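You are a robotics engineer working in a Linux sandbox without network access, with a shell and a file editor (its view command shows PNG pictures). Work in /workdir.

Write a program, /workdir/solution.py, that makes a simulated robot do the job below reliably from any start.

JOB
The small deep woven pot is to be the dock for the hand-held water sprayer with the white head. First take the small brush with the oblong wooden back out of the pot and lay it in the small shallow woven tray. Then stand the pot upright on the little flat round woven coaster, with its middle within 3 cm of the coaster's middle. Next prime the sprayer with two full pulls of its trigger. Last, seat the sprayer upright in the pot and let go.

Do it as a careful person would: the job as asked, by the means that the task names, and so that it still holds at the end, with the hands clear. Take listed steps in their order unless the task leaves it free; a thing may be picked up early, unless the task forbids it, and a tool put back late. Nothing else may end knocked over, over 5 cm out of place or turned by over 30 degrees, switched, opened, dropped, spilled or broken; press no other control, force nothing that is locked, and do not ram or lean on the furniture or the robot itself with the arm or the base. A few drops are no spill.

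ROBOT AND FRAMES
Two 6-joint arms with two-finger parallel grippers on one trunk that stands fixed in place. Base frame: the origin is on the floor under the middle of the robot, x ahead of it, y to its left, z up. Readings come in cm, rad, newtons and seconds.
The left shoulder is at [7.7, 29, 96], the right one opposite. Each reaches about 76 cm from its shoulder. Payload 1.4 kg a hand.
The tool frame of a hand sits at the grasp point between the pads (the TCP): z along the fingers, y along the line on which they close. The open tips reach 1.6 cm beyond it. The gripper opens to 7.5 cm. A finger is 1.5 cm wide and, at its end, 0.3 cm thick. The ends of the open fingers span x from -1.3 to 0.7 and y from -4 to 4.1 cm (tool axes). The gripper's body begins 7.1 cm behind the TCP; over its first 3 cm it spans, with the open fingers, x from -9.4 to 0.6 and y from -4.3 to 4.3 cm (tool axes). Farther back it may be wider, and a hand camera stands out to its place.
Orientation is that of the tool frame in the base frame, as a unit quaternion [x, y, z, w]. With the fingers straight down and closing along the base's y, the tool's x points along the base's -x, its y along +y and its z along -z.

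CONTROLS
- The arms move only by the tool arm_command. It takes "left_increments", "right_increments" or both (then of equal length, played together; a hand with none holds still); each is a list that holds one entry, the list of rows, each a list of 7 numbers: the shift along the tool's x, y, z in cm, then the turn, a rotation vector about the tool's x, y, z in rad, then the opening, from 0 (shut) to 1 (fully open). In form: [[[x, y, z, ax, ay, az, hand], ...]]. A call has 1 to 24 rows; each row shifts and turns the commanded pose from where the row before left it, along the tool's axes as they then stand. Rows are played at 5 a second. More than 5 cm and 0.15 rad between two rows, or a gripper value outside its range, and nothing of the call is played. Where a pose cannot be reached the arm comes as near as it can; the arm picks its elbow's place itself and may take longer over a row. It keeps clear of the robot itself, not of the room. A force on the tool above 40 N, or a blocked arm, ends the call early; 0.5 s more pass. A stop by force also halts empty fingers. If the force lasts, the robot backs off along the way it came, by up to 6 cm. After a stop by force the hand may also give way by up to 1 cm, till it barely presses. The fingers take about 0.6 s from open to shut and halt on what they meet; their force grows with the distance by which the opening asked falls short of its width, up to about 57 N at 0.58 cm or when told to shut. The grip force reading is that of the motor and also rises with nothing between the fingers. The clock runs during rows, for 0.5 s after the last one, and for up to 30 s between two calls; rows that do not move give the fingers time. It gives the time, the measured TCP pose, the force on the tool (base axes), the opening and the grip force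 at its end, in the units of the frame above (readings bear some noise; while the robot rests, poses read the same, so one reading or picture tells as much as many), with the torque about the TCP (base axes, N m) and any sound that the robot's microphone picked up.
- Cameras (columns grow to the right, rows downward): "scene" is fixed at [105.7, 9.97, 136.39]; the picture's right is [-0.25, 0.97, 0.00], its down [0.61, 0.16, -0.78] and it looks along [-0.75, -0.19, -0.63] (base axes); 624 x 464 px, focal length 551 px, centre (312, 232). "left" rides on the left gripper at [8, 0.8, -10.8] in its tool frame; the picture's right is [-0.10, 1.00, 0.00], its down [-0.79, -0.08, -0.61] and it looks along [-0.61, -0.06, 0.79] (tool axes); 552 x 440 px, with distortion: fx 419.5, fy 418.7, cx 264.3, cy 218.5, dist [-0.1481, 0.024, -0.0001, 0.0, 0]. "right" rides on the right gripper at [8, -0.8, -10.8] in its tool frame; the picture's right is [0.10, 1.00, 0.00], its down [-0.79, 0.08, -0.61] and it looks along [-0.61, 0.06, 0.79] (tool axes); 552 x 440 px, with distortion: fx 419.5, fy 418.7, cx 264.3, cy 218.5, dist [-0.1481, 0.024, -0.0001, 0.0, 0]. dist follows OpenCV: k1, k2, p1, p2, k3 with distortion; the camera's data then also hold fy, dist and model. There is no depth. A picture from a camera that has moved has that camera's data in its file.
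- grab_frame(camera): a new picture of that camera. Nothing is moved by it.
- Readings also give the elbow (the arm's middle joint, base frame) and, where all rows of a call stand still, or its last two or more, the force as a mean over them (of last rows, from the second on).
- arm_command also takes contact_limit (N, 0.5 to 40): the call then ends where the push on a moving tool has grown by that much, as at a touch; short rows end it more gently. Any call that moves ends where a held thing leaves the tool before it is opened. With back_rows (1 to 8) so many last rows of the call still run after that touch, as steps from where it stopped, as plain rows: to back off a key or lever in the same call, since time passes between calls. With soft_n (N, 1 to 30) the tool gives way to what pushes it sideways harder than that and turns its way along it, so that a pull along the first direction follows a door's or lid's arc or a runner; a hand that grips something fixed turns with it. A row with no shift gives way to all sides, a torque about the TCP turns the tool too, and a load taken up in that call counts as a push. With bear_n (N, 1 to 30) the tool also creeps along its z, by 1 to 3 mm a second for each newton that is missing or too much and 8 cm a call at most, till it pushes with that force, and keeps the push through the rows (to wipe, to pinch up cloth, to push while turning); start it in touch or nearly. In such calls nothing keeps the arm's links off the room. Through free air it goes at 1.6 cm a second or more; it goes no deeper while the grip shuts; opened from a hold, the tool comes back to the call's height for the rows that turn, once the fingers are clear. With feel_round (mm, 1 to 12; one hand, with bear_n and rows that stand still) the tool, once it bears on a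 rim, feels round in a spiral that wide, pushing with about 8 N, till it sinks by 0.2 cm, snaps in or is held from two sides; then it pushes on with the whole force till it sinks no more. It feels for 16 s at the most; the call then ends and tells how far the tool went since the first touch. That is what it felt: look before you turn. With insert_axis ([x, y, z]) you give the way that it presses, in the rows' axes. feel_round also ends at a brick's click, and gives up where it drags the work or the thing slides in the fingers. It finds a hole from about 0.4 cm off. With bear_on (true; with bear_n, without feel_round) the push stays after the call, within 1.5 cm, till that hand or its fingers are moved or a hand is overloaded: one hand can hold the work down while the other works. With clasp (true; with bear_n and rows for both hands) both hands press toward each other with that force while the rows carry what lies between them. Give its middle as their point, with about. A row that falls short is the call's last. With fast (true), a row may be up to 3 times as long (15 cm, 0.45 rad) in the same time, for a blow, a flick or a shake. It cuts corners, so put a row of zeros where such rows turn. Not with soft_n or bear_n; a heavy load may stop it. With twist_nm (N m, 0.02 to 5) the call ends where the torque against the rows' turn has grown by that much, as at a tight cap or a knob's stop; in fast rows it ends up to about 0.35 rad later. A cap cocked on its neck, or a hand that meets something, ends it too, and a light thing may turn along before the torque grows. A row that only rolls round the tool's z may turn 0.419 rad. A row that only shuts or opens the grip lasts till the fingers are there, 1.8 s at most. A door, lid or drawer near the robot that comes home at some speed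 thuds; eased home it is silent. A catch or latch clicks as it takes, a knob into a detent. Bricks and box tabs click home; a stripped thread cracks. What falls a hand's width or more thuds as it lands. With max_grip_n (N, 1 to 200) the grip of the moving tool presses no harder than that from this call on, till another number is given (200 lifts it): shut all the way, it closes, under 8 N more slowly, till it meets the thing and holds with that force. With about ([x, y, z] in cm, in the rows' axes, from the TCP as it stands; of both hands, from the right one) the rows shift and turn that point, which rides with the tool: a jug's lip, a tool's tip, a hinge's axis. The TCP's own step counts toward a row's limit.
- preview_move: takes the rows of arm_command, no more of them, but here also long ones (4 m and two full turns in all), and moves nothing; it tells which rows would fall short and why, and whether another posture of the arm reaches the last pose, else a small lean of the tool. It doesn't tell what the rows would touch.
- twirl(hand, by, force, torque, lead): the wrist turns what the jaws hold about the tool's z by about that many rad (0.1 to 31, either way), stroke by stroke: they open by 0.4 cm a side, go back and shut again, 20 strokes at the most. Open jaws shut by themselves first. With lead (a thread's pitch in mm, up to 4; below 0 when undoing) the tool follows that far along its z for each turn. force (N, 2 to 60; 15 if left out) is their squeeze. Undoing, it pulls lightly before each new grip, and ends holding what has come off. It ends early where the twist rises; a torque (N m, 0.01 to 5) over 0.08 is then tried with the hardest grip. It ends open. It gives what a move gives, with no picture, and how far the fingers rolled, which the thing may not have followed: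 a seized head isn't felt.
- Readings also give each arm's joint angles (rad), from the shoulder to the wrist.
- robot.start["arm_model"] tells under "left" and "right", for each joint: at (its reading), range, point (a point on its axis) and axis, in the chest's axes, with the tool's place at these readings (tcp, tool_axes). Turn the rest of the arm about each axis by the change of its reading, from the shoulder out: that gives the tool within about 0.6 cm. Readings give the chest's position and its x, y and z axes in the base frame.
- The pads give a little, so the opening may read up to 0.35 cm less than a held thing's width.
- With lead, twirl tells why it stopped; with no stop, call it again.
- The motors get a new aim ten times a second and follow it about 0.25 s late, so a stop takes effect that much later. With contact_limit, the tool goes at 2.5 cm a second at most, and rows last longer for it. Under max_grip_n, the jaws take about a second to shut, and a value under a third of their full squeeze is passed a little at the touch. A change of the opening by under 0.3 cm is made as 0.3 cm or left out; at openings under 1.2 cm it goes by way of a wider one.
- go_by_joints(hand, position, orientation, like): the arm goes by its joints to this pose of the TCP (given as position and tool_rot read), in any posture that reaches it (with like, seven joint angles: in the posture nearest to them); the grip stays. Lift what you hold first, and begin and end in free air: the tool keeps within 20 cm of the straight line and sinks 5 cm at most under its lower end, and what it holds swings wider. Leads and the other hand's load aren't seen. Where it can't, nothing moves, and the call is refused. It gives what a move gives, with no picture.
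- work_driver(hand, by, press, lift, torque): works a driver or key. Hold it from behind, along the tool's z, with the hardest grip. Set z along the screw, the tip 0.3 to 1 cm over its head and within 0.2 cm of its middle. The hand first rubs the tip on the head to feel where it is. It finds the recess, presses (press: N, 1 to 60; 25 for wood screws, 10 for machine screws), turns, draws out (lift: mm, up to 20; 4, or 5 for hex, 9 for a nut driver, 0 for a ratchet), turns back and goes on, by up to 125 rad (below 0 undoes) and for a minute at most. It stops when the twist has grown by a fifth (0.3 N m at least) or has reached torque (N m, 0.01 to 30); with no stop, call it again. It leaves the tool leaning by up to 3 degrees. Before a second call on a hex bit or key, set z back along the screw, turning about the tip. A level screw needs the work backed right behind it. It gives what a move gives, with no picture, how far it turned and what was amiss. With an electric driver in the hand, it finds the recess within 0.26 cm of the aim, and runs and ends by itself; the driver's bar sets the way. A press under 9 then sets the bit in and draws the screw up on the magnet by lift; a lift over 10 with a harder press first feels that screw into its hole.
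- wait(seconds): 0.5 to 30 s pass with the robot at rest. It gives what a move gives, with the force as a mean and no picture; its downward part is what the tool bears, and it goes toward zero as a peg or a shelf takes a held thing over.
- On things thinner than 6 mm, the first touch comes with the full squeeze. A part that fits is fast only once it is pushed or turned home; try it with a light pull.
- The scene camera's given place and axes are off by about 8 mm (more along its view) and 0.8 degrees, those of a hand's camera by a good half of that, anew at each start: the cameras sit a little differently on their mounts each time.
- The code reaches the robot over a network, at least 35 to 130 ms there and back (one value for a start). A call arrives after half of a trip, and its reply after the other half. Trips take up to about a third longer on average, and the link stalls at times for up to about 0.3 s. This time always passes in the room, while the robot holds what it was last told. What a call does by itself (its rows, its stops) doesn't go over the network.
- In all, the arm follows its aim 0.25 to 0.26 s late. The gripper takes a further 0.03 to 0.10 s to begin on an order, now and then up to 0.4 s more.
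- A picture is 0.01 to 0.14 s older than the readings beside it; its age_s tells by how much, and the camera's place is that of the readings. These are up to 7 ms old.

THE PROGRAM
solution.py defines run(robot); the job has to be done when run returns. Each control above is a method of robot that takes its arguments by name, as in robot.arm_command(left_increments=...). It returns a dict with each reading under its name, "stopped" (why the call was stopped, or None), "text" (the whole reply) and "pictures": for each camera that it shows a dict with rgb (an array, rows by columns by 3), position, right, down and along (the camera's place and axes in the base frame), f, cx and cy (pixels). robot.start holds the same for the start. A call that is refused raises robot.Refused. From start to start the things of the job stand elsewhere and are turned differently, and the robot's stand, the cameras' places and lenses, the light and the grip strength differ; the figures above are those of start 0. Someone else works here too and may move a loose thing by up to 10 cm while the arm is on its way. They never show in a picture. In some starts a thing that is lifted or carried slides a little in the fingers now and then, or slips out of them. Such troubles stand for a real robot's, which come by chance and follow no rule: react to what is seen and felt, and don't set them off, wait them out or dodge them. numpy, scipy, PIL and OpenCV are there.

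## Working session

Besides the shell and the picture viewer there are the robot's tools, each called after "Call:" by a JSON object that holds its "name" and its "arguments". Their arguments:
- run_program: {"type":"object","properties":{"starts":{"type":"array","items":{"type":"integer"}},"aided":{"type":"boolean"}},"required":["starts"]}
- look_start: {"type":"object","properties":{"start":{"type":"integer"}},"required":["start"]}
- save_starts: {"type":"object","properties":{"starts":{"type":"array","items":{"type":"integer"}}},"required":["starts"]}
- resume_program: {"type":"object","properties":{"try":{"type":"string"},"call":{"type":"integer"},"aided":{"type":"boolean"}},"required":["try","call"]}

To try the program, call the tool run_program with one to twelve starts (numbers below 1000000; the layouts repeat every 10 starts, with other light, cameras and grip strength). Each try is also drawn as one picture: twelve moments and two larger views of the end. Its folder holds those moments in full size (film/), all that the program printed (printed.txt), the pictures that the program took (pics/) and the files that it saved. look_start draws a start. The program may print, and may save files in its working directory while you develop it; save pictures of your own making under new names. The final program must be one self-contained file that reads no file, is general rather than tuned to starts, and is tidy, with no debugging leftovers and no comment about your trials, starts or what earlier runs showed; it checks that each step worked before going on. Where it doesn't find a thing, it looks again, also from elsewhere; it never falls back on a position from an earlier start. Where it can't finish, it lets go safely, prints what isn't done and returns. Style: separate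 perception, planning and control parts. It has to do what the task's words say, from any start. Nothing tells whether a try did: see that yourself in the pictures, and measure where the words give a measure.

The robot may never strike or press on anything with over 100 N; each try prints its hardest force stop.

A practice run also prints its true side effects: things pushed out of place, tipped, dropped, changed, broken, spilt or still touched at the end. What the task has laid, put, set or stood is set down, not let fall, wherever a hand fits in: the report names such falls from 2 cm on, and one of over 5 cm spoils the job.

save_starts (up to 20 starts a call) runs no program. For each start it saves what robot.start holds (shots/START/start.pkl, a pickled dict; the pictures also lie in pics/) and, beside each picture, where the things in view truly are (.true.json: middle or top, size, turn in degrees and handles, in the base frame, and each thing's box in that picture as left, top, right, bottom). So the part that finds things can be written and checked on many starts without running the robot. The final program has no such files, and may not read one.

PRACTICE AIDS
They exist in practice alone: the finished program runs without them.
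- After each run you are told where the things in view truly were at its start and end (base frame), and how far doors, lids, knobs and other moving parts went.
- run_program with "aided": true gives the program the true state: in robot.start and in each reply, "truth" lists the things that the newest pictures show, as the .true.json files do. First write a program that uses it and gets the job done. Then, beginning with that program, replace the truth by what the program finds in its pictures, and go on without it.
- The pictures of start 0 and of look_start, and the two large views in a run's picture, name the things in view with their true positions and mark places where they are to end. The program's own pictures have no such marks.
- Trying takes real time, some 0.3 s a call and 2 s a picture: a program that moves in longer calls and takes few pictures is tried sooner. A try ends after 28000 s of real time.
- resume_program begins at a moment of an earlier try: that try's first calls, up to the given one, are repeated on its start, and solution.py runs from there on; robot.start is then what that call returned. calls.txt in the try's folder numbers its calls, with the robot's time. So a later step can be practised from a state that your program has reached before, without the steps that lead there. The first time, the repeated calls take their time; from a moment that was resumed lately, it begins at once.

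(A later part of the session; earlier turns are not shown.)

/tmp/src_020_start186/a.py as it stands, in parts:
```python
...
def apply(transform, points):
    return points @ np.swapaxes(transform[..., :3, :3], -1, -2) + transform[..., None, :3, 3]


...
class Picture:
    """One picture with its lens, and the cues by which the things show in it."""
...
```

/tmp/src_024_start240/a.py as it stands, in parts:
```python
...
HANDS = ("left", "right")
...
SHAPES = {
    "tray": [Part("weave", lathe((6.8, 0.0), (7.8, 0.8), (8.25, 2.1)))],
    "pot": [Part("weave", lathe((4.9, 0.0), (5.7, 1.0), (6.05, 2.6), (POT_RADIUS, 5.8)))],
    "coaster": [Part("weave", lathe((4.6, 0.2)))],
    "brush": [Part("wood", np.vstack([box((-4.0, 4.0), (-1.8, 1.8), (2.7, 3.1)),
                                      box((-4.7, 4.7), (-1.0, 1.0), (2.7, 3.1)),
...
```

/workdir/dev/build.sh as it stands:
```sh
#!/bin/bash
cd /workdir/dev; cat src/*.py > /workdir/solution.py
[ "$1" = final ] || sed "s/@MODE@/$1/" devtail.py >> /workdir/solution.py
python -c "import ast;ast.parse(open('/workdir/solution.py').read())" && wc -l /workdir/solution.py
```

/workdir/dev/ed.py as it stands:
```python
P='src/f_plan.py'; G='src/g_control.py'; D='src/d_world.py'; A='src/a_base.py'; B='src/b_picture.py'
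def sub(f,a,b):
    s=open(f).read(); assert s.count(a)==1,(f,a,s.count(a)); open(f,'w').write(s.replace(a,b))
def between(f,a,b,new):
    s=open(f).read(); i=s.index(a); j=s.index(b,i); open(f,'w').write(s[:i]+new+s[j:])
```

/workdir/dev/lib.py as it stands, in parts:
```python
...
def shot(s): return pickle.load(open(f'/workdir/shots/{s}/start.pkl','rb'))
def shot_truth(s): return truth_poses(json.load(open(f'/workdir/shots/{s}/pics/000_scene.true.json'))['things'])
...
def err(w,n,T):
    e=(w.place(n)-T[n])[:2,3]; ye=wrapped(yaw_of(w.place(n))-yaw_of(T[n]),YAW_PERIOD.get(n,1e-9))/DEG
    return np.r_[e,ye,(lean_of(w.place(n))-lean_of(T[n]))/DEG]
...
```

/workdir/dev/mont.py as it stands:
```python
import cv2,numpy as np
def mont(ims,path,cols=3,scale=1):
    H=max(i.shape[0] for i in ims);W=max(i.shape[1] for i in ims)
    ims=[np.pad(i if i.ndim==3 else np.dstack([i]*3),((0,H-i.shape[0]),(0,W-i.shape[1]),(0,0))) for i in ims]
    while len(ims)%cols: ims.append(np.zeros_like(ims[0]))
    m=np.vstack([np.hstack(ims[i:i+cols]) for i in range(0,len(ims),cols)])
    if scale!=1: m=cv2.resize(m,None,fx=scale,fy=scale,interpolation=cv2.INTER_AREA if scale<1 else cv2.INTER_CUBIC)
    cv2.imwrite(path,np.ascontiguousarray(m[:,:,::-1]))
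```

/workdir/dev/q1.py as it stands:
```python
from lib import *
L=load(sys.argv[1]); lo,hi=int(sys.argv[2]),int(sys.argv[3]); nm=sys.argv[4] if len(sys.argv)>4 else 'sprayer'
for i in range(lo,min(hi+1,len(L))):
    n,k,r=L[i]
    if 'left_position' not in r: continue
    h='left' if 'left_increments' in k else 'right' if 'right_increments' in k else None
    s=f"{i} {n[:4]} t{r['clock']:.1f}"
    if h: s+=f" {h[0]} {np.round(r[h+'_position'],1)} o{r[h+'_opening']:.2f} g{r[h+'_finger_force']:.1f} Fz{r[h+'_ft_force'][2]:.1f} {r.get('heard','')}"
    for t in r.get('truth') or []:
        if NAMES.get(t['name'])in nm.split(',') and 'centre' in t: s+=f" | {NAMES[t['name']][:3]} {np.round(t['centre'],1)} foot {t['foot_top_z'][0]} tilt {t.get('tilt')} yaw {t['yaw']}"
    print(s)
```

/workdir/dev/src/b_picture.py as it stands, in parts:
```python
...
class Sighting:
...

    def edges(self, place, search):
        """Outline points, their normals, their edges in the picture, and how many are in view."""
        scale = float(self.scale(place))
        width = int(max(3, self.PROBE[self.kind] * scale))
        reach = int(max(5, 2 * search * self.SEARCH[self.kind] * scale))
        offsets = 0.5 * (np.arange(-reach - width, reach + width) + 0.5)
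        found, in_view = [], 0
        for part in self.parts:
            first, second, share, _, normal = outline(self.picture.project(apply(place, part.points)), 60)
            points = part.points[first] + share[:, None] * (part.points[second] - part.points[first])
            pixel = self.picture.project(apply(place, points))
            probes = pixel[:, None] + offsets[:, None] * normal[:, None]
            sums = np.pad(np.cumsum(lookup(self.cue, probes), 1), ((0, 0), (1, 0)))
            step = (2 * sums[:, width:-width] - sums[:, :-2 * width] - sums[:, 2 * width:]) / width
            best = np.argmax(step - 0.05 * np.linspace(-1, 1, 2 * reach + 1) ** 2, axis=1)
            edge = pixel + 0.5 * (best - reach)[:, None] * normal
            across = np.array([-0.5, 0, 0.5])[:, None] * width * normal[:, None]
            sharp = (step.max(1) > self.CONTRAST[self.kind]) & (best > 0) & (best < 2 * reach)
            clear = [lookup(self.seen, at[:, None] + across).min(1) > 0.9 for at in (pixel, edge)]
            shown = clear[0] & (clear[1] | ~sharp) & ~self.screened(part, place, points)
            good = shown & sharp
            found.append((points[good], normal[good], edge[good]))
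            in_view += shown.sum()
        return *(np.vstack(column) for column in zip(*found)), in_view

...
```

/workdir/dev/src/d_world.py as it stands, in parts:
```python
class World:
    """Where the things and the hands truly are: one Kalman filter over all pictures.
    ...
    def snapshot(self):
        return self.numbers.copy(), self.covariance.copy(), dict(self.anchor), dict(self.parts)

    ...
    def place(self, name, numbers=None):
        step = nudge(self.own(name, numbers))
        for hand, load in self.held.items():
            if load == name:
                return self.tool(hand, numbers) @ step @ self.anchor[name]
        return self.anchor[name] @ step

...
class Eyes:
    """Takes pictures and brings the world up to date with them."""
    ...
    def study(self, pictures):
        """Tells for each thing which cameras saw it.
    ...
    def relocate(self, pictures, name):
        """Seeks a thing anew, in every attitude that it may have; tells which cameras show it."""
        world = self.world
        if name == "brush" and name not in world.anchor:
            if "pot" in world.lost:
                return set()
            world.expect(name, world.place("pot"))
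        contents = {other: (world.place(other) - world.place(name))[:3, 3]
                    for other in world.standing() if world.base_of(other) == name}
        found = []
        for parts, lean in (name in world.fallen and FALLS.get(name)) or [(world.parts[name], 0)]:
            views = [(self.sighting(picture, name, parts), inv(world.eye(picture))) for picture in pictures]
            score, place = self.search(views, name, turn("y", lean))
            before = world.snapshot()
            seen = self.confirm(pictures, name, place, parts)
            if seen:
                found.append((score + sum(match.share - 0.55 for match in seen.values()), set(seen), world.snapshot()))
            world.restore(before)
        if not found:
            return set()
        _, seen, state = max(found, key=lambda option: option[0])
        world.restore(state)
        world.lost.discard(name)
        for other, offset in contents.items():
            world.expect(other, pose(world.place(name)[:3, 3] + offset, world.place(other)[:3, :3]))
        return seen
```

```bash
cd /workdir/dev; python - <<'E'
from ed import *
sub(B,'''    def edges(self, place, search):''','''    def explained(self, place):
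        """The share that the thing covers of those patches of its cue on which it lies."""
        cover = self.picture.cover([apply(place, part.points) for part in self.parts]) > 0
        _, patches = cv2.connectedComponents((self.cue * self.seen > 0.5).astype(np.uint8))
        met = np.isin(patches, patches[cover]) & (patches > 0)
        return (met & cover).sum() / max(1, met.sum())

    def edges(self, place, search):''')
sub(D,'''                found.append((score + sum(match.share - 0.55 for match in seen.values()), set(seen), world.snapshot()))
''','''                score += sum(match.share - 0.55 for match in seen.values())
                explained = np.mean([sighting.explained(to_camera @ world.place(name))
                                     for sighting, to_camera in views if sighting.picture.camera in seen])
                found.append((score * explained ** 2, set(seen), world.snapshot()))
''')
E
C=($(cat cases.txt)); python fb.py ${C[@]:0:11} 2>&1 | sed 's/ [0-9.]*:.*|//' | tail -12 > /tmp/o1 & python fb.py ${C[@]:11} 2>&1 | sed 's/ [0-9.]*:.*|//' | tail -12 > /tmp/o2; wait; cat /tmp/o1 /tmp/o2; grep -l shot_truth *.py
```

```text
start123 24 got u [-0.3  0.2 -0. ] yaw 0 lean 0 true tilt 0 5.7s
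start125 25 got u [-1.6  3.5  2.4] yaw -53 lean 60 true tilt 78 5.9s
start131 30 got b [0.7 0.  0.8] yaw 1 lean 21 true tilt 16 4.2s
start132 27 got u [-0.7  0.2 -0.2] yaw 1 lean 42 true tilt 38 4.8s
start133 27 got s [-0.7  0.  -0.1] yaw -0 lean 0 true tilt 90 5.6s
start134 26 NONE u [  4.6 -29.2 -81.2] yaw -2 lean 162 true tilt 0 4.5s
start135 25 got u [ 0.3 -0.2 -0. ] yaw 1 lean 0 true tilt 0 4.9s
start136 28 got s [-0.3 -0.  -0.1] yaw -0 lean 0 true tilt 90 5.2s
start137 26 got s [-0.1  0.3 -0.1] yaw -1 lean 0 true tilt 90 5.3s
start138 26 got s [-0.2 -0.1 -0.1] yaw 0 lean 0 true tilt 90 5.7s
start139 27 got u [0.1 0.2 0. ] yaw -1 lean 0 true tilt 0 5.7s
start140 30 got u [ 0.4  0.2 -0. ] yaw 1 lean 0 true tilt 0 5.4s
start135 24 got s [ 0.7  0.2 -0.1] yaw 1 lean 0 true tilt 90 5.5s
start136 26 got b [-0.1 -0.3  0. ] yaw -1 lean 0 true tilt 180 4.4s
start140 33 got u [ 0.3  0.3 -0. ] yaw 1 lean 0 true tilt 0 4.4s
start141 27 got u [ 0.3 -0.4 -0. ] yaw 1 lean 0 true tilt 0 5.7s
start144 26 got s [ 0.  -0.2  0. ] yaw -1 lean 0 true tilt 77 4.7s
start152 26 got u [-0.9  0.4 -0. ] yaw 1 lean 0 true tilt 0 4.7s
start161 30 got u [ 0.3 -0.5 -0. ] yaw -0 lean 0 true tilt 0 5.1s
start188 26 got u [-0.2 -0.  -0. ] yaw 1 lean 0 true tilt 0 5.2s
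start263 23 got s [-0.8  0.9 -0.1] yaw -0 lean 0 true tilt 90 6.1s
start277 23 got s [-1.4  0.5 -0.1] yaw -0 lean 0 true tilt 90 6.4s
lib.py
t10.py
t2.py
t3.py
t4.py
t8.py
t9.py
```

```bash
cd /workdir/dev; cat > t11.py <<'E'
from lib import *
for s in range(int(sys.argv[1]),60,2):
    st=shot(s); T=shot_truth(s); w=World(st); e=Eyes(None,w)
    for cams in (['scene'],HANDS): e.study([Picture(c,st['pictures'][c]) for c in cams])
    o=[f'{n} lost' if n in w.lost else f'{n} {np.round(err(w,n,T),1)}' for n in SHAPES if n in w.lost or (n in T and (np.linalg.norm(err(w,n,T)[:2])>1.8 or abs(err(w,n,T)[2])>10))]
    print(s,*o,end='; ')
E
python t11.py 0 2>&1 | tail -3 > /tmp/o1 & python t11.py 1 2>&1 | tail -3 > /tmp/o2; wait; cat /tmp/o1; echo; cat /tmp/o2; echo; ./build.sh brush; awk 'length>120' src/*.py
```

```text
0; 2; 4; 6; 8; 10; 12; 14; 16; 18; 20; 22; 24; 26; 28; 30; 32; 34; 36; 38; 40; 42; 44; 46; 48; 50; 52; 54; 56; 58; 
1; 3; 5; 7; 9; 11; 13; 15; 17; 19 tray [-0.9 -1.6 -0.   0. ]; 21; 23; 25; 27; 29; 31; 33; 35; 37; 39; 41; 43; 45; 47; 49; 51; 53; 55; 57 sprayer [ 0.8  2.  -1.1  0. ]; 59; 
1600 /workdir/solution.py
```

Call:
{"name": "run_program", "arguments": {"starts": [277,263,290,291,292,293,294,295,296,298], "aided": true}}

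```text
start 277: the program ran to its end; ended at 617 s after 516 calls; force stops 0; side effects: sprayer tipped; picture: runs/029_start277/film.png
truly, at the start (base frame, cm): small bristle brush middle [52.0, -3.9, 74.1], turned -90.0 degrees; small woven tray middle [44.3, -23.5, 73.1], turned 112.0 degrees; woven pot middle [52.0, -3.9, 75.0], turned -90.0 degrees; woven coaster middle [72.4, 0.2, 72.2], turned -27.0 degrees; trigger of the sprayer middle [65.0, 16.0, 89.1], turned to -0.0 degrees (shut 0.0, open 20.0); water sprayer middle [65.0, 12.1, 79.8], turned -90.0 degrees; woven pot top [52.0, -3.9, 72.3], turned -90.0 degrees; spray head of the water sprayer middle [65.0, 13.8, 83.1], turned -90.0 degrees
truly, at the end (base frame, cm): small bristle brush middle [43.9, -23.2, 74.1], turned -122.0 degrees; small woven tray middle [44.2, -23.6, 73.1], turned 111.0 degrees; woven pot middle [71.8, 0.4, 75.3], turned -94.0 degrees; trigger of the sprayer middle [71.7, -15.8, 73.6], turned to -0.0 degrees (shut 0.0, open 20.0); water sprayer middle [61.9, -14.3, 75.2], turned -120.0 degrees; woven pot top [71.8, 0.4, 72.7], turned -94.0 degrees; peeled vine middle [35.6, 47.6, 72.1]; whole vine middle [50.1, 41.3, 72.4]; whole vine middle [51.2, 42.0, 72.4]; whole vine middle [41.3, 56.3, 72.4]; whole vine middle [51.1, 50.9, 72.4]; long whole vine middle [35.3, 67.5, 72.2]; whole vine middle [45.0, 66.3, 72.7]
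truly, parts that move: trigger of the sprayer turns from 0 (shut) to 20 (open) degrees: -0 at the start, -0 to 20 on the way, -0 at the end
[made brush slip at call 15 ]
Trying to lay the brush in the tray: the brush has slipped
Trying to seat the sprayer in the pot: the sprayer has slipped
Trying to seat the sprayer in the pot: the sprayer is not where it was
Trying to seat the sprayer in the pot: the left camera does not show the sprayer
Trying to seat the sprayer in the pot: the right camera does not show the sprayer
Trying to seat the sprayer in the pot: can't find the sprayer
Trying to seat the sprayer in the pot: can't find the sprayer
Trying to seat the sprayer in the pot: can't find the sprayer
Trying to seat the sprayer in the pot: can't find the sprayer
Trying to seat the sprayer in the pot: can't find the sprayer
Trying to seat the sprayer in the pot: can't find the sprayer
Trying to seat the sprayer in the pot: can't find the sprayer
Trying to seat the sprayer in the pot: can't find the sprayer
Trying to seat the sprayer in the pot: can't find the sprayer
Trying to seat the sprayer in the pot: can't find the sprayer
Not done: seat the sprayer in the pot; check the result

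start 263: the program ran to its end; ended at 214 s after 155 calls; force stops 0; side effects: none; picture: runs/029_start263/film.png
truly, at the start (base frame, cm): small bristle brush middle [48.0, -9.0, 74.1], turned -90.0 degrees; small woven tray middle [50.3, -29.3, 73.1], turned -66.0 degrees; woven pot middle [48.0, -9.0, 75.0], turned -90.0 degrees; woven coaster middle [69.9, -5.9, 72.2], turned -134.0 degrees; trigger of the sprayer middle [61.0, 10.9, 89.1], turned to -0.0 degrees (shut 0.0, open 20.0); water sprayer middle [61.0, 7.0, 79.8], turned -90.0 degrees; woven pot top [48.0, -9.0, 72.3], turned -90.0 degrees; spray head of the water sprayer middle [61.0, 8.7, 83.1], turned -90.0 degrees
truly, at the end (base frame, cm): small bristle brush middle [50.5, -29.3, 74.1], turned -139.0 degrees; small woven tray middle [50.3, -29.3, 73.1], turned -66.0 degrees; woven pot middle [70.6, -6.0, 75.3], turned -105.0 degrees; woven coaster middle [69.9, -5.9, 72.2], turned -134.0 degrees; trigger of the sprayer middle [73.6, -2.2, 89.9], turned to -0.0 degrees (shut 0.0, open 20.0); water sprayer middle [71.7, -5.6, 80.6], turned -118.0 degrees; whole vine middle [50.1, 41.3, 72.4]; whole vine middle [51.2, 42.0, 72.4]; lid middle [51.0, -59.0, 83.9], turned -90.0 degrees; whole vine middle [51.2, 50.9, 72.4]; wood varnish tin middle [51.0, -59.0, 77.8], turned -90.0 degrees; long whole vine middle [35.3, 67.5, 72.2]; paint brush middle [67.0, -47.0, 72.8], turned 85.0 degrees
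truly, parts that move: trigger of the sprayer turns from 0 (shut) to 20 (open) degrees: -0 at the start, -0 to 20 on the way, -0 at the end
[made brush slip at call 17 ]
Trying to lay the brush in the tray: the brush has slipped
The job is done.

start 290: the program ran to its end; ended at 227 s after 155 calls; force stops 0; side effects: none; picture: runs/029_start290/film.png
truly, at the start (base frame, cm): small bristle brush middle [39.2, -4.0, 74.1], turned -90.0 degrees; small woven tray middle [37.7, -23.3, 73.1], turned -164.0 degrees; woven pot middle [39.2, -4.0, 75.0], turned -90.0 degrees; woven coaster middle [63.7, -3.6, 72.2], turned 13.0 degrees; trigger of the sprayer middle [52.2, 15.9, 89.1], turned to -0.0 degrees (shut 0.0, open 20.0); water sprayer middle [52.2, 12.0, 79.8], turned -90.0 degrees; woven pot top [39.2, -4.0, 72.3], turned -90.0 degrees; spray head of the water sprayer middle [52.2, 13.7, 83.1], turned -90.0 degrees
truly, at the end (base frame, cm): small bristle brush middle [37.9, -23.3, 74.2], turned -152.0 degrees; small woven tray middle [37.9, -23.4, 73.1], turned -162.0 degrees; woven pot middle [64.3, -3.4, 75.3], turned -111.0 degrees; woven coaster middle [63.7, -3.6, 72.2], turned 13.0 degrees; trigger of the sprayer middle [67.0, 0.2, 89.9], turned to -0.0 degrees (shut 0.0, open 20.0); water sprayer middle [65.1, -3.2, 80.6], turned -119.0 degrees; lid middle [46.0, -54.0, 83.9], turned -90.0 degrees; whole vine middle [45.1, 46.3, 72.4]; whole vine middle [46.2, 47.0, 72.4]; wood varnish tin middle [46.0, -54.0, 77.8], turned -90.0 degrees; whole vine middle [46.2, 55.9, 72.4]; paint brush middle [58.2, -42.0, 72.8], turned 85.0 degrees
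truly, parts that move: trigger of the sprayer turns from 0 (shut) to 20 (open) degrees: -0 at the start, -0 to 20 on the way, -0 at the end
[made brush slip at call 20 ]
Trying to lay the brush in the tray: the brush has slipped
The job is done.

start 291: the program ran to its end; ended at 261 s after 177 calls; force stops 0; side effects: finished tray was pushed out of place; picture: runs/029_start291/film.png
truly, at the start (base frame, cm): small bristle brush middle [38.1, 1.0, 74.1], turned -90.0 degrees; small woven tray middle [38.0, -25.3, 73.1], turned -1.0 degrees; woven pot middle [38.1, 1.0, 75.0], turned -90.0 degrees; woven coaster middle [61.7, 1.9, 72.2], turned -115.0 degrees; trigger of the sprayer middle [51.1, 20.9, 89.1], turned to -0.0 degrees (shut 0.0, open 20.0); water sprayer middle [51.1, 17.0, 79.8], turned -90.0 degrees; woven pot top [38.1, 1.0, 72.3], turned -90.0 degrees; spray head of the water sprayer middle [51.1, 18.7, 83.1], turned -90.0 degrees; lid middle [46.0, -49.0, 83.9], turned -90.0 degrees
truly, at the end (base frame, cm): small bristle brush middle [42.2, -30.9, 74.2], turned -153.0 degrees; small woven tray middle [42.0, -30.8, 73.1], turned 7.0 degrees; woven pot middle [62.1, 2.0, 75.3], turned -107.0 degrees; trigger of the sprayer middle [64.4, 5.4, 89.9], turned to -0.0 degrees (shut 0.0, open 20.0); water sprayer middle [62.8, 1.8, 80.6], turned -113.0 degrees; lid middle [46.0, -49.0, 83.9], turned -90.0 degrees; wood varnish tin middle [46.0, -49.0, 77.8], turned -90.0 degrees; whole vine middle [45.1, 51.3, 72.4]; whole vine middle [46.2, 52.0, 72.4]; peeled vine middle [30.6, 57.5, 72.1]; paint brush middle [57.1, -37.0, 72.8], turned 85.0 degrees
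truly, parts that move: trigger of the sprayer turns from 0 (shut) to 20 (open) degrees: -0 at the start, -0 to 20 on the way, -0 at the end
[made brush slip at call 20 ]
Trying to lay the brush in the tray: the brush has slipped
Trying to prime the sprayer: the trigger was not pulled all the way
The job is done.

start 292: the program ran to its end; ended at 212 s after 155 calls; force stops 0; side effects: none; picture: runs/029_start292/film.png
truly, at the start (base frame, cm): small bristle brush middle [47.0, -11.8, 74.1], turned -90.0 degrees; small woven tray middle [45.0, -32.4, 73.1], turned 90.0 degrees; woven pot middle [47.0, -11.8, 75.0], turned -90.0 degrees; woven coaster middle [67.9, -13.2, 72.2], turned -130.0 degrees; trigger of the sprayer middle [60.0, 8.1, 89.1], turned to -0.0 degrees (shut 0.0, open 20.0); water sprayer middle [60.0, 4.2, 79.8], turned -90.0 degrees; woven pot top [47.0, -11.8, 72.3], turned -90.0 degrees; spray head of the water sprayer middle [60.0, 5.9, 83.1], turned -90.0 degrees; lid middle [46.0, -49.0, 83.9], turned -90.0 degrees; wood varnish tin middle [46.0, -49.0, 77.8], turned -90.0 degrees
truly, at the end (base frame, cm): small bristle brush middle [46.4, -32.5, 74.2], turned -171.0 degrees; small woven tray middle [45.1, -32.5, 73.1], turned 91.0 degrees; woven pot middle [68.2, -13.3, 75.3], turned -98.0 degrees; trigger of the sprayer middle [70.5, -9.0, 89.9], turned to -0.0 degrees (shut 0.0, open 20.0); water sprayer middle [69.1, -12.7, 80.6], turned -111.0 degrees; lid middle [46.0, -49.0, 83.9], turned -90.0 degrees; wood varnish tin middle [46.0, -49.0, 77.8], turned -90.0 degrees; whole vine middle [45.1, 51.3, 72.4]; peeled vine middle [30.6, 57.5, 72.1]; whole vine middle [46.2, 52.0, 72.4];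 whole vine middle [36.3, 66.3, 72.4]; spray head of the water sprayer middle [69.7, -11.1, 83.9], turned -111.0 degrees; paint brush middle [66.0, -49.8, 72.8], turned 85.0 degrees
truly, parts that move: trigger of the sprayer turns from 0 (shut) to 20 (open) degrees: -0 at the start, -0 to 20 on the way, -0 at the end
[made brush slip at call 20 ]
Trying to lay the brush in the tray: the brush has slipped
The job is done.

start 293: the program ran to its end; ended at 259 s after 179 calls; force stops 0; side effects: none; picture: runs/029_start293/film.png
truly, at the start (base frame, cm): small bristle brush middle [48.0, -9.0, 74.1], turned -90.0 degrees; small woven tray middle [50.3, -29.3, 73.1], turned -66.0 degrees; woven pot middle [48.0, -9.0, 75.0], turned -90.0 degrees; woven coaster middle [69.9, -5.9, 72.2], turned -134.0 degrees; trigger of the sprayer middle [61.0, 10.9, 89.1], turned to -0.0 degrees (shut 0.0, open 20.0); water sprayer middle [61.0, 7.0, 79.8], turned -90.0 degrees; woven pot top [48.0, -9.0, 72.3], turned -90.0 degrees; spray head of the water sprayer middle [61.0, 8.7, 83.1], turned -90.0 degrees
truly, at the end (base frame, cm): small bristle brush middle [50.7, -29.5, 74.1], turned -39.0 degrees; small woven tray middle [50.3, -29.3, 73.1], turned -66.0 degrees; woven pot middle [70.8, -5.6, 75.3], turned -110.0 degrees; woven coaster middle [69.9, -5.9, 72.2], turned -134.0 degrees; trigger of the sprayer middle [73.7, -2.2, 89.9], turned to -0.0 degrees (shut 0.0, open 20.0); water sprayer middle [71.8, -5.7, 80.6], turned -118.0 degrees; peeled vine middle [35.6, 47.5, 72.1]; whole vine middle [50.1, 41.3, 72.4]; whole vine middle [51.2, 42.0, 72.4]; whole vine middle [41.3, 56.3, 72.4]; lid middle [51.0, -59.0, 83.9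], turned -90.0 degrees; whole vine middle [51.2, 50.9, 72.4]; wood varnish tin middle [51.0, -59.0, 77.8], turned -90.0 degrees; long whole vine middle [35.3, 67.5, 72.2]; whole vine middle [45.0, 66.3, 72.7]; paint brush middle [67.0, -47.0, 72.8], turned 85.0 degrees
truly, parts that move: trigger of the sprayer turns from 0 (shut) to 20 (open) degrees: -0 at the start, -0 to 20 on the way, -0 at the end
Trying to lay the brush in the tray: the brush has slipped
[made brush slip at call 39 ]
Trying to lay the brush in the tray: the brush has slipped
The job is done.

start 294: the program ran to its end; ended at 236 s after 159 calls; force stops 0; side effects: none; picture: runs/029_start294/film.png
truly, at the start (base frame, cm): small bristle brush middle [47.0, -10.2, 74.1], turned -90.0 degrees; small woven tray middle [39.5, -27.1, 73.1], turned 92.0 degrees; woven pot middle [47.0, -10.2, 75.0], turned -90.0 degrees; woven coaster middle [71.1, -15.9, 72.2], turned 167.0 degrees; trigger of the sprayer middle [60.0, 9.7, 89.1], turned to -0.0 degrees (shut 0.0, open 20.0); water sprayer middle [60.0, 5.8, 79.8], turned -90.0 degrees; woven pot top [47.0, -10.2, 72.3], turned -90.0 degrees; spray head of the water sprayer middle [60.0, 7.5, 83.1], turned -90.0 degrees; lid middle [46.0, -49.0, 83.9], turned -90.0 degrees
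truly, at the end (base frame, cm): small bristle brush middle [39.6, -27.2, 74.2], turned 178.0 degrees; small woven tray middle [39.5, -27.2, 73.1], turned 93.0 degrees; woven pot middle [71.0, -15.8, 75.3], turned -70.0 degrees; trigger of the sprayer middle [73.3, -12.0, 89.9], turned to -0.0 degrees (shut 0.0, open 20.0); water sprayer middle [71.4, -15.4, 80.6], turned -120.0 degrees; lid middle [46.0, -49.0, 83.9], turned -90.0 degrees; wood varnish tin middle [46.0, -49.0, 77.8], turned -90.0 degrees; whole vine middle [45.1, 51.3, 72.4]; whole vine middle [46.2, 52.0, 72.4]; peeled vine middle [30.6, 57.5, 72.1]; whole vine middle [46.2, 60.9, 72.4]
truly, parts that move: trigger of the sprayer turns from 0 (shut) to 20 (open) degrees: -0 at the start, -0 to 20 on the way, -0 at the end
[made brush slip at call 19 ]
Trying to lay the brush in the tray: the brush has slipped
The job is done.

start 295: the program ran to its end; ended at 230 s after 159 calls; force stops 0; side effects: none; picture: runs/029_start295/film.png
truly, at the start (base frame, cm): small bristle brush middle [47.0, 16.5, 74.1], turned -90.0 degrees; small woven tray middle [43.3, -13.7, 73.1], turned -148.0 degrees; woven pot middle [47.0, 16.5, 75.0], turned -90.0 degrees; woven coaster middle [68.6, 13.4, 72.2], turned -164.0 degrees; trigger of the sprayer middle [60.0, 36.4, 89.1], turned to -0.0 degrees (shut 0.0, open 20.0); water sprayer middle [60.0, 32.5, 79.8], turned -90.0 degrees; woven pot top [47.0, 16.5, 72.3], turned -90.0 degrees; lid middle [46.0, -49.0, 83.9], turned -90.0 degrees; wood varnish tin middle [46.0, -49.0, 77.8], turned -90.0 degrees; paint brush middle [66.0, -21.5, 72.8], turned 85.0 degrees; spray head of the water sprayer middle [60.0, 34.2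, 83.1], turned -90.0 degrees; whole vine middle [45.1, 51.3, 72.4]; whole vine middle [46.2, 52.0, 72.4]
truly, at the end (base frame, cm): small bristle brush middle [43.5, -13.7, 74.1], turned -117.0 degrees; small woven tray middle [43.3, -13.7, 73.1], turned -148.0 degrees; woven pot middle [67.8, 13.0, 75.3], turned -98.0 degrees; trigger of the sprayer middle [71.1, 15.4, 89.9], turned to -0.0 degrees (shut 0.0, open 20.0); water sprayer middle [68.7, 12.3, 80.6], turned -128.0 degrees; lid middle [46.0, -49.0, 83.9], turned -90.0 degrees; wood varnish tin middle [46.0, -49.0, 77.8], turned -90.0 degrees; whole vine middle [45.1, 51.3, 72.4]; peeled vine middle [30.6, 57.6, 72.1]; whole vine middle [46.2, 52.0, 72.4]; whole vine middle [46.1, 60.9, 72.4]; whole vine middle [36.3, 66.3, 72.4]; paint brush middle [66.0, -21.5, 72.8], turned 85.0 degrees; spray head of the water sprayer middle [69.7, 13.6, 83.9], turned -128.0 degrees
truly, parts that move: trigger of the sprayer turns from 0 (shut) to 20 (open) degrees: -0 at the start, -0 to 20 on the way, -0 at the end
[made brush slip at call 18 ]
Trying to lay the brush in the tray: the brush has slipped
The job is done.

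start 296: the program ran to its end; ended at 233 s after 160 calls; force stops 0; side effects: none; picture: runs/029_start296/film.png
truly, at the start (base frame, cm): small bristle brush middle [54.6, -9.0, 74.1], turned -90.0 degrees; small woven tray middle [59.3, -30.2, 73.1], turned -170.0 degrees; woven pot middle [54.6, -9.0, 75.0], turned -90.0 degrees; woven coaster middle [74.1, -5.2, 72.2], turned -151.0 degrees; trigger of the sprayer middle [67.6, 10.9, 89.1], turned to -0.0 degrees (shut 0.0, open 20.0); water sprayer middle [67.6, 7.0, 79.8], turned -90.0 degrees; woven pot top [54.6, -9.0, 72.3], turned -90.0 degrees; spray head of the water sprayer middle [67.6, 8.7, 83.1], turned -90.0 degrees
truly, at the end (base frame, cm): small bristle brush middle [59.1, -30.7, 74.1], turned -144.0 degrees; small woven tray middle [59.3, -30.2, 73.1], turned -170.0 degrees; woven pot middle [74.3, -5.8, 75.3], turned -59.0 degrees; woven coaster middle [74.1, -5.2, 72.2], turned -150.0 degrees; trigger of the sprayer middle [76.9, -1.8, 89.9], turned to -0.0 degrees (shut 0.0, open 20.0); water sprayer middle [75.1, -5.3, 80.6], turned -117.0 degrees; peeled vine middle [30.6, 47.5, 72.1]; whole vine middle [45.1, 41.3, 72.4]; whole vine middle [46.2, 42.0, 72.4]; lid middle [46.0, -59.0, 83.9], turned -90.0 degrees; whole vine middle [46.2, 50.9, 72.4]; wood varnish tin middle [46.0, -59.0, 77.8], turned -90.0 degrees; long whole vine middle [30.3, 67.5, 72.2]
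truly, parts that move: trigger of the sprayer turns from 0 (shut) to 20 (open) degrees: -0 at the start, -0 to 20 on the way, -0 at the end
[made brush slip at call 18 ]
Trying to lay the brush in the tray: the brush has slipped
The job is done.

start 298: the program ran to its end; ended at 231 s after 156 calls; force stops 0; side effects: none; picture: runs/029_start298/film.png
truly, at the start (base frame, cm): small bristle brush middle [47.0, 1.9, 74.1], turned -90.0 degrees; small woven tray middle [43.6, -22.7, 73.1], turned -8.0 degrees; woven pot middle [47.0, 1.9, 75.0], turned -90.0 degrees; woven coaster middle [66.3, 2.2, 72.2], turned -152.0 degrees; trigger of the sprayer middle [60.0, 21.8, 89.1], turned to -0.0 degrees (shut 0.0, open 20.0); water sprayer middle [60.0, 17.9, 79.8], turned -90.0 degrees; woven pot top [47.0, 1.9, 72.3], turned -90.0 degrees; spray head of the water sprayer middle [60.0, 19.6, 83.1], turned -90.0 degrees; whole vine middle [45.1, 46.3, 72.4]
truly, at the end (base frame, cm): small bristle brush middle [44.2, -23.0, 74.1], turned -144.0 degrees; small woven tray middle [43.6, -23.0, 73.1], turned -7.0 degrees; woven pot middle [66.4, 2.2, 75.3], turned -98.0 degrees; trigger of the sprayer middle [68.7, 6.1, 89.9], turned to -0.0 degrees (shut 0.0, open 20.0); water sprayer middle [67.6, 2.3, 80.6], turned -107.0 degrees; peeled vine middle [30.6, 52.5, 72.1]; whole vine middle [45.1, 46.3, 72.4]; wood varnish tin middle [46.0, -54.0, 77.8], turned -90.0 degrees; whole vine middle [46.2, 47.0, 72.4]; whole vine middle [46.2, 55.9, 72.4]; whole vine middle [36.3, 61.3, 72.4]; paint brush middle [66.0, -36.1, 72.8], turned 85.0 degrees
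truly, parts that move: trigger of the sprayer turns from 0 (shut) to 20 (open) degrees: -0 at the start, -0 to 20 on the way, -0 at the end
[made brush slip at call 20 ]
Trying to lay the brush in the tray: the brush has slipped
The job is done.
```

```bash
cd /workdir/dev; python hz.py 029 2>&1 | tail -70
```

```text
029_start263 156 calls 
   17 brush (was held) moved [ 0.1  0.1 -7.6] since 16 tilt 1->0 yaw -90.0->-90.0 hand 10
029_start277 517 calls 
   52 brush (was held) moved [-0.4  0.1 -0.5] since 51 tilt 9->0 yaw -122.0->-122.0 hand 2 
   136 stopped in row 7 (right hand): the held thing left the tool; the comma 
   136 sprayer in hand [ 2.5 -0.8 -1.1] tilt 0->11 o2.44 foot 71.8 
   140 sprayer (was held) moved [ 0.9 -0.5  0. ] since 139 tilt 11->11 yaw -95.0->-97.0 hand 11 
   142 sprayer moved [-1.5 -1.4 -0.1] since 141 tilt 10->7 yaw -97.0->-96.0 hand 10 
   143 sprayer moved [-1.5 -2.4  0. ] since 142 tilt 7->7 yaw -96.0->-96.0 hand 10 
   144 sprayer moved [-1.6 -2.2  0. ] since 143 tilt 7->7 yaw -96.0->-97.0 hand 10 
   149 sprayer moved [-1.4 -7.5 -0.1] since 145 tilt 7->5 yaw -97.0->-92.0 hand 9 
   157 sprayer moved [  2.  -10.8  -4.9] since 155 tilt 6->90 yaw -93.0->-120.0 hand 22
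029_start290 156 calls 
   20 brush (was held) moved [ 0.9 -5.  -6.4] since 19 tilt 1->90 yaw -111.0->-132.0 hand 5
029_start291 178 calls 
   20 brush (was held) moved [-1.9 -3.6 -5.4] since 19 tilt 1->90 yaw -118.0->-123.0 hand 6 
   20 tray moved [ 4.  -5.5  0. ] since 19 tilt 0->0 yaw -1.0->7.0 hand 13
029_start292 156 calls 
   20 brush (was held) moved [ 0.2 -5.4 -4.5] since 19 tilt 4->77 yaw -124.0->-149.0 hand 5
029_start293 180 calls 
   16 brush in hand [0.7 0.1 2.1] tilt 0->0 o3.48 foot 72.5 
   18 stopped in row 5 (right hand): the held thing left the tool; the comma 
   18 brush (was held) moved [-0.3  0.4 -5.3] since 17 tilt 0->0 yaw -90.0->-71.0 hand 10 
   39 brush (was held) moved [-0.1  0.  -1.9] since 38 tilt 1->0 yaw -71.0->-69.0 hand 9
029_start294 160 calls 
   19 brush (was held) moved [-1.9 -3.1 -5.3] since 18 tilt 5->78 yaw -126.0->166.0 hand 5 
   82 pot in hand [-4.  -1.3 -2.1] tilt 7->3 o0.47 foot 76.7 
   83 pot in hand [4.4 1.2 2. ] tilt 3->4 o0.47 foot 78.9
029_start295 160 calls 
   18 brush (was held) moved [ 0.  -3.2 -8.2] since 17 tilt 2->0 yaw -83.0->-87.0 hand 6
029_start296 161 calls 
   18 brush (was held) moved [-0.2  0.2 -7.8] since 17 tilt 0->0 yaw -90.0->-86.0 hand 10
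029_start298 157 calls 
   20 brush (was held) moved [ 0.3 -1.7 -7.9] since 19 tilt 1->0 yaw -102.0->-114.0 hand 6
```

```bash
cd /workdir/dev; python rp.py 029_start291 -v -r 18,60 2>&1 | cut -c1-330 | tail -70
```

```text
 18 r move/put n5 at[38.7 -9.6 82.7] m[ 0.  -0.1  0. ] 0d o3.54 F[ 3  3 -1]   
 19 r move/put n5 at[ 38.8 -13.9  79.6] m[0.4 0.3 0.8] 1d o3.54 F[-1 -1  2]   
[made brush slip at call 20 ]
 20 r move/put n5 at[ 38.6 -19.9  79.2] m[-0.2 -0.2 -0.6] 1d o4.13 F[ 4  2 -2]   
Trying to lay the brush in the tray: the brush has slipped
 21 r still_holds/set_opening n4 at[ 38.6 -19.9  79.2] m[-0.  0. -0.] 0d o0.00 F[2 0 0]   
 22 r leave/set_opening n4 at[ 38.6 -19.9  79.2] m[ 0. -0.  0.] 0d o5.98 F[ 1  1 -1]   
 23 r release/leave n4 at[ 38.7 -19.8  80.8] m[-0.1 -0.2 -0.3] 1d o5.98 F[ 0  0 -2]   
 24 r release/leave n3 at[ 38.4 -20.   83.2] m[-0.   0.1  0.1] 0d o5.98 F[-1  1 -3]   
 25 r release/leave n3 at[ 38.1 -20.5  85.6] m[ 0.  -0.1 -0.1] 0d o5.98 F[ 0  0 -2]   
 26 r release/leave n3 at[ 37.6 -20.9  88.2] m[-0.   0.1 -0.1] 0d o5.98 F[-2  0 -3]   
 27 r look_down_on/go n17 at[ 38.6 -20.5  85.8] m[0.2 0.1 0.8] 1d o5.98 F[-2  0  0]   
     28s: tra XX 0/0.00, pot 59/0.98, coa 60/1.00, spr 133/0.90, tra 55/0.98, bru XX 31/0.52, bru 48/0.91, bru XX 8/0.14, bru 56/0.93, bru XX 12/0.20, bru 35/1.00, bru 35/1.00, bru 33/1.00, bru 26/0.74, bru 30/0.77, bru XX 0/0.00, bru XX 8/0.24, bru XX 0/0.00, bru XX 17/0.46, bru XX 8/0.26 29l: tra XX 0/0.00, pot XX 30/0.50, coa
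 31 r reach/go n18 at[ 36.  -19.7  82.9] m[ 0.1 -0.5 -0.4] 2d o5.98 F[4 0 0]   
 32 r reach/go n3 at[ 35.7 -19.2  83.2] m[0.1 0.2 0.1] 0d o5.98 F[ 4  1 -2]   
 33 r reach/set_opening n2 at[ 35.7 -19.2  83.2] m[-0.  0. -0.] 0d o5.98 F[3 0 0]   
     34s: tra 57/0.95, pot 59/0.98, coa 60/1.00, bru 35/1.00, spr 133/0.91 35r: pot 36/0.75, bru 35/1.00, spr 44/0.75 || tra(0.5,0.0) pot(0.6,-0.2) coa(0.6,-0.1) bru(0.5,0.0,0d,t-90) spr(0.7,0.1,-4d)
 36 r close_in/settle n4 at[ 35.7 -18.9  79.4] m[0.1 0.2 0.5] 1d o5.98 F[-1  0  2]   
     37r: pot 27/0.71, bru 44/1.00 || pot(0.6,-0.2) bru(0.6,-0.0,1d,t-90)
 38 r close_in/settle n2 at[ 36.1 -18.4  77.1] m[-0.1 -0.2 -0.2] 1d o5.98 F[-2 -1  3]   
     39r: pot 24/0.77, bru 45/0.82 || pot(0.7,-0.3) bru(0.6,0.0,2d,t-90)
 40 r close_in/settle n5 at[ 36.6 -17.6  74.2] m[-0.2  0.   0. ] 1d o5.98 F[-3 -1  4]   
 41 r pick/set_opening n2 at[ 36.7 -17.5  74.2] m[ 0.1  0.1 -0. ] 0d o3.33 F[ 1 -1  1]   
 42 r pick/take_weight n3 at[ 36.3 -17.7  76.4] m[-0.4 -0.3 -0.7] 1d o3.33 F[ 0  0 -4]   
 43 r pick/settle n4 at[ 36.7 -17.6  82.3] m[-0.1 -0.1  0.1] 0d o3.33 F[ 1 -1 -4]   
 44 r move/put n6 at[ 37.7 -20.2  79.1] m[0.3 0.5 0.6] 1d o3.33 F[0 1 1]   
 45 r move/put n5 at[ 39.7 -24.8  79.3] m[-0.3 -0.1 -0.2] 1d o3.33 F[-5  1  0]   
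 46 r move/put n5 at[ 41.5 -29.2  79.2] m[0.1 0.  0.1] 0d o3.33 F[-3  0  0]   
 47 r move/put n2 at[ 41.8 -31.   79. ] m[-0.1 -0.2 -0.1] 0d o3.32 F[-4  1  0]   
     48s: tra 51/1.00, pot 59/0.98, coa 60/1.00, bru 38/0.93, spr 133/0.91 49r: tra 16/0.76, coa 23/0.79, bru 30/0.64 50l: tra XX 0/0.00, pot XX 24/0.40, coa XX 0/0.00, bru 31/0.94 || tra(0.7,0.1) pot(0.7,-0.2) coa(0.7,-0.1) bru*(0.5,-0.0,1d,t-90) spr(0.6,0.1,-4d)
 51 r move/put n4 at[ 41.8 -30.6  76.1] m[ 0.5 -0.1  0.4] 1d o3.32 F[0 0 2]   
 52 r move/put n1 at[ 41.9 -30.8  75.3] m[-0.1  0.2 -0.1] 1d o3.32 F[0 1 2]   
 53 r put/touch_down n2 at[ 42.  -30.9  74.9] m[ 0.1 -0.   0.3] 0d o3.32 F[-1  1  5]   
 54 r put/touch_down n2 at[ 42.1 -30.8  74.8] m[ 0.1 -0.   0.6] 0d o3.32 F[-2  0 10]   
 55 r put/touch_down n2 at[ 42.1 -30.9  74.8] m[ 0.3  0.2 -0.9] 1d o3.32 F[2 1 0]   
 56 r leave/set_opening n4 at[ 42.  -31.   74.7] m[-0.2 -0.1 -0.1] 0d o6.02 F[0 0 1]   
 57 r release/leave n4 at[ 41.9 -31.   76.7] m[-0.6 -0.1 -0.6] 1d o6.02 F[-3  2  0]   
 58 r release/leave n4 at[ 41.4 -31.3  79.5] m[0.4 0.  0.3] 1d o6.02 F[ 2  1 -2]   
 59 r release/leave n4 at[ 41.  -31.5  82.1] m[-0.4  0.2 -0.3] 1d o6.02 F[ 0  0 -3]   
 60 r release/leave n4 at[ 40.4 -32.   83.7] m[ 0.1 -0.1 -0.1] 0d o6.02 F[ 0  1 -3]   
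```

```bash
cd /workdir/dev; python rp.py 029_start277 -v -r 124,162 2>&1 | cut -c1-300 | tail -60; python q1.py 029_start277 130 158 sprayer pot 2>&1 | tail -40
```

```text
[made brush slip at call 15 ]
Trying to lay the brush in the tray: the brush has slipped
124 l watch/go n14 at[29.5 34.3 96.8] m[-0.   0.2  0.2] 0d o7.50 F[3 0 0]   
125 r reach/go n18 at[ 58.  -20.8  92.7] m[-0.3 -0.1  0.3] 0d o6.03 F[-8  0  0]   
126 r reach/go n16 at[59.9  5.2 87.2] m[0.1 0.  0.3] 0d o6.03 F[-3 -2  0]   
127 r reach/set_opening n2 at[59.8  5.2 87.2] m[-0.  0. -0.] 0d o6.51 F[-3 -2  2]   
     128s: tra 60/1.00, pot 34/0.92, bru 59/0.98, spr 112/0.93 129r: spr 64/0.80 || tra(-0.2,-0.3) pot(0.0,-0.7) bru(-0.0,-0.1,0d) spr(0.5,-0.2,-2d)
130 r close_in/settle n3 at[61.5  8.2 88.1] m[0.  0.1 0.5] 1d o6.51 F[-6 -3  3]   
     131r: spr 46/0.79 || spr(0.2,-0.5,-4d)
132 r close_in/settle n2 at[62.   9.7 87.6] m[-0. -0.  0.] 0d o6.51 F[-5 -4  2]   
     133r: spr 52/0.81 || spr(0.1,-0.6,-4d)
134 r close_in/settle n4 at[63.7 12.4 87.6] m[ 0. -0. -0.] 0d o6.51 F[-9 -6  4]   
135 r pick/set_opening n2 at[63.7 12.5 87.5] m[ 0.   0.1 -0.1] 0d o3.63 F[-2 -2  1]   
136 r pick/take_weight n7 at[63.6 12.4 90.4] m[-0.3 -0.3 -4.9] 7d o2.44 F[-6 -3  0] stopped in row 7 (right hand): the held thing left the tool; the commanded pose is now the measured one  
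Trying to seat the sprayer in the pot: the sprayer has slipped
137 r still_holds/set_opening n4 at[63.6 12.4 90.4] m[-0.  0.  0.] 0d o2.42 F[ 2  1 -1]   
138 r set_aside/touch_down n4 at[63.6 12.6 90.4] m[-0.   0.1  1.2] 1d o2.40 F[-1  0  1]   
139 r set_aside/touch_down n2 at[63.7 12.6 90.4] m[ 0.1 -0.2 -1.2] 1d o2.38 F[-2 -1  0]   
140 r leave/set_opening n4 at[63.5 12.9 90.4] m[-0.2  0.3  0. ] 0d o6.51 F[2 2 0]   
141 r release/leave n4 at[64.  12.3 90.2] m[ 0.2 -0.1  1.3] 1d o6.51 F[-5 -3  4]   
142 r release/leave n4 at[62.2 10.6 90.2] m[ 0.1  0.3 -0.6] 2d o6.51 F[ 9  5 -3]   
143 r release/leave n4 at[60.7  8.1 90.1] m[0.1 0.1 0.8] 1d o6.49 F[ 6  4 -3]   
144 r release/leave n4 at[59.2  5.8 89.9] m[0.  0.1 0.7] 1d o6.49 F[ 4  4 -3]   
145 r release/leave n2 at[58.7  5.  89.9] m[0.1 0.1 0.6] 1d o6.49 F[4 3 0]   
     146s: tra 59/0.98, pot 42/0.93, bru 60/1.00, spr XX 0/0.00 147l: tra 24/1.00, pot XX 12/0.29, bru 38/1.00, spr 139/0.92 148r: spr 33/0.70 || tra(-0.3,-0.4) pot(0.0,-0.8) bru(-0.1,-0.1,0d) spr(0.8,-0.2,-4d,t-7) JUMP spr 9.3
149 r reach/go n5 at[57.3 -3.9 89.1] m[0.1 0.4 1.5] 4d o6.51 F[5 3 0]   
150 r reach/set_opening n2 at[57.3 -3.9 89.1] m[ 0. -0. -0.] 0d o6.51 F[4 4 0]   
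151 r close_in/settle n2 at[57.6 -4.2 89. ] m[0.1 0.1 2.4] 5d o6.49 F[-4  2  7]   
152 r close_in/settle n1 at[57.6 -4.2 88.8] m[ 0.4 -0.1  1.2] 3d o6.49 F[-5  2 10]   
     153s: tra 53/0.98, bru 60/1.00, spr XX 19/0.19, spr 75/0.83, pot XX 0/0.00, coa XX 0/0.00 154r: spr XX 0/0.00, spr 38/0.70 || tra(-0.3,-0.4) bru(-0.0,-0.1,0d) spr(1.6,0.3,4d,t-5) JUMP spr 7.2
Trying to seat the sprayer in the pot: the sprayer is not where it was
155 r let_go/leave n1 at[57.6 -4.2 88.8] m[ 0.4 -0.4  0.7] 2d o6.51 F[-4  0 10]   
     156s: tra 52/0.98, bru 60/1.00, spr 75/0.83, pot XX 0/0.00, coa XX 0/0.00 || tra(-0.2,-0.4) bru(-0.0,-0.2,0d) spr(1.6,0.2,4d,t-6)
157 r watch/go n18 at[ 52.4 -26.2  91.6] m[ 0.3 -0.1 -5.2] 18d o6.49 F[ 7 -1 -2]   
158 r watch/go n17 at[ 30.3 -33.6  97.2] m[-0.   0.   0.4] 0d o6.49 F[ 3 -1  1]   
     159s: pot 35/0.97, spr XX 0/0.00, spr XX 0/0.00, coa XX 15/0.25 160l: tra 30/1.00, pot 43/0.88, bru 37/1.00, spr XX 0/0.00, spr XX 0/0.00 161r: tra 21/1.00, pot 25/0.81, bru 35/1.00, spr XX 0/0.00, spr 51/0.70, coa XX 10/0.17 || tra(-0.2,-0.4) pot(0.1,-0.7) bru(0.1,-0.1,0d)
162 l reach/go n18 at[ 52.6  24.8 101.1] m[-0.2  0.2 -0.1] 1d o7.50 F[-3  2  0]   
130 arm_ t193.2 r [61.5  8.2 88.1] o6.51 g0.1 Fz3.2  | spr [64.9 12.9 79.8] foot 72.0 tilt 0 yaw -89.0
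132 arm_ t195.2 r [62.   9.7 87.6] o6.51 g0.1 Fz1.9  | spr [64.9 12.9 79.8] foot 72.0 tilt 0 yaw -89.0
134 arm_ t197.7 r [63.7 12.4 87.6] o6.51 g0.1 Fz3.7  | spr [64.9 12.9 79.8] foot 72.0 tilt 0 yaw -89.0
135 arm_ t200.1 r [63.7 12.5 87.5] o3.63 g22.2 Fz1.1  | spr [64.9 12.9 79.8] foot 72.0 tilt 0 yaw -89.0
136 arm_ t203.2 r [63.6 12.4 90.4] o2.44 g21.0 Fz0.4  | spr [64.9 11.6 80.2] foot 71.8 tilt 11 yaw -95.0
137 arm_ t205.6 r [63.6 12.4 90.4] o2.42 g21.8 Fz-0.7  | spr [64.9 11.6 80.2] foot 71.8 tilt 11 yaw -95.0
138 arm_ t207.1 r [63.6 12.6 90.4] o2.40 g20.3 Fz1.2  | spr [64.9 11.6 80.2] foot 71.9 tilt 12 yaw -95.0
139 arm_ t208.2 r [63.7 12.6 90.4] o2.38 g22.7 Fz0.2  | spr [64.9 11.6 80.2] foot 71.9 tilt 11 yaw -95.0
140 arm_ t210.1 r [63.5 12.9 90.4] o6.51 g0.1 Fz0.5  | spr [65.8 11.1 80.2] foot 71.9 tilt 11 yaw -97.0
141 arm_ t211.6 r [64.  12.3 90.2] o6.51 g0.0 Fz3.5  | spr [66.1 10.9 80.2] foot 71.8 tilt 10 yaw -97.0
142 arm_ t213.0 r [62.2 10.6 90.2] o6.51 g0.1 Fz-3.2  | spr [64.6  9.5 80.1] foot 71.9 tilt 7 yaw -96.0
143 arm_ t214.5 r [60.7  8.1 90.1] o6.49 g0.0 Fz-2.8  | spr [63.1  7.1 80.1] foot 71.9 tilt 7 yaw -96.0
144 arm_ t215.9 r [59.2  5.8 89.9] o6.49 g0.1 Fz-2.6  | spr [61.5  4.9 80.1] foot 71.9 tilt 7 yaw -97.0
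145 arm_ t217.0 r [58.7  5.  89.9] o6.49 g0.2 Fz-0.1  | spr [61.1  4.2 80.1] foot 71.9 tilt 7 yaw -97.0
149 arm_ t221.5 r [57.3 -3.9 89.1] o6.51 g0.2 Fz-0.5  | spr [59.7 -3.3 80. ] foot 71.9 tilt 5 yaw -92.0
150 arm_ t222.6 r [57.3 -3.9 89.1] o6.51 g0.0 Fz0.0  | spr [59.7 -3.3 80. ] foot 71.9 tilt 5 yaw -92.0
151 arm_ t223.6 r [57.6 -4.2 89. ] o6.49 g0.0 Fz7.2  | spr [59.9 -3.4 80. ] foot 71.9 tilt 5 yaw -93.0
152 arm_ t224.5 r [57.6 -4.2 88.8] o6.49 g0.0 Fz9.6  | spr [59.9 -3.5 80. ] foot 71.9 tilt 5 yaw -93.0
155 arm_ t227.5 r [57.6 -4.2 88.8] o6.51 g0.2 Fz10.4  | spr [59.9 -3.5 80.1] foot 71.9 tilt 6 yaw -93.0
157 arm_ t232.2 r [ 52.4 -26.2  91.6] o6.49 g0.1 Fz-1.9  | spr [ 61.9 -14.3  75.2] foot 71.0 tilt 90 yaw -120.0
158 arm_ t236.3 r [ 30.3 -33.6  97.2] o6.49 g0.0 Fz1.4  | spr [ 61.9 -14.3  75.2] foot 71.0 tilt 90 yaw -120.0
```

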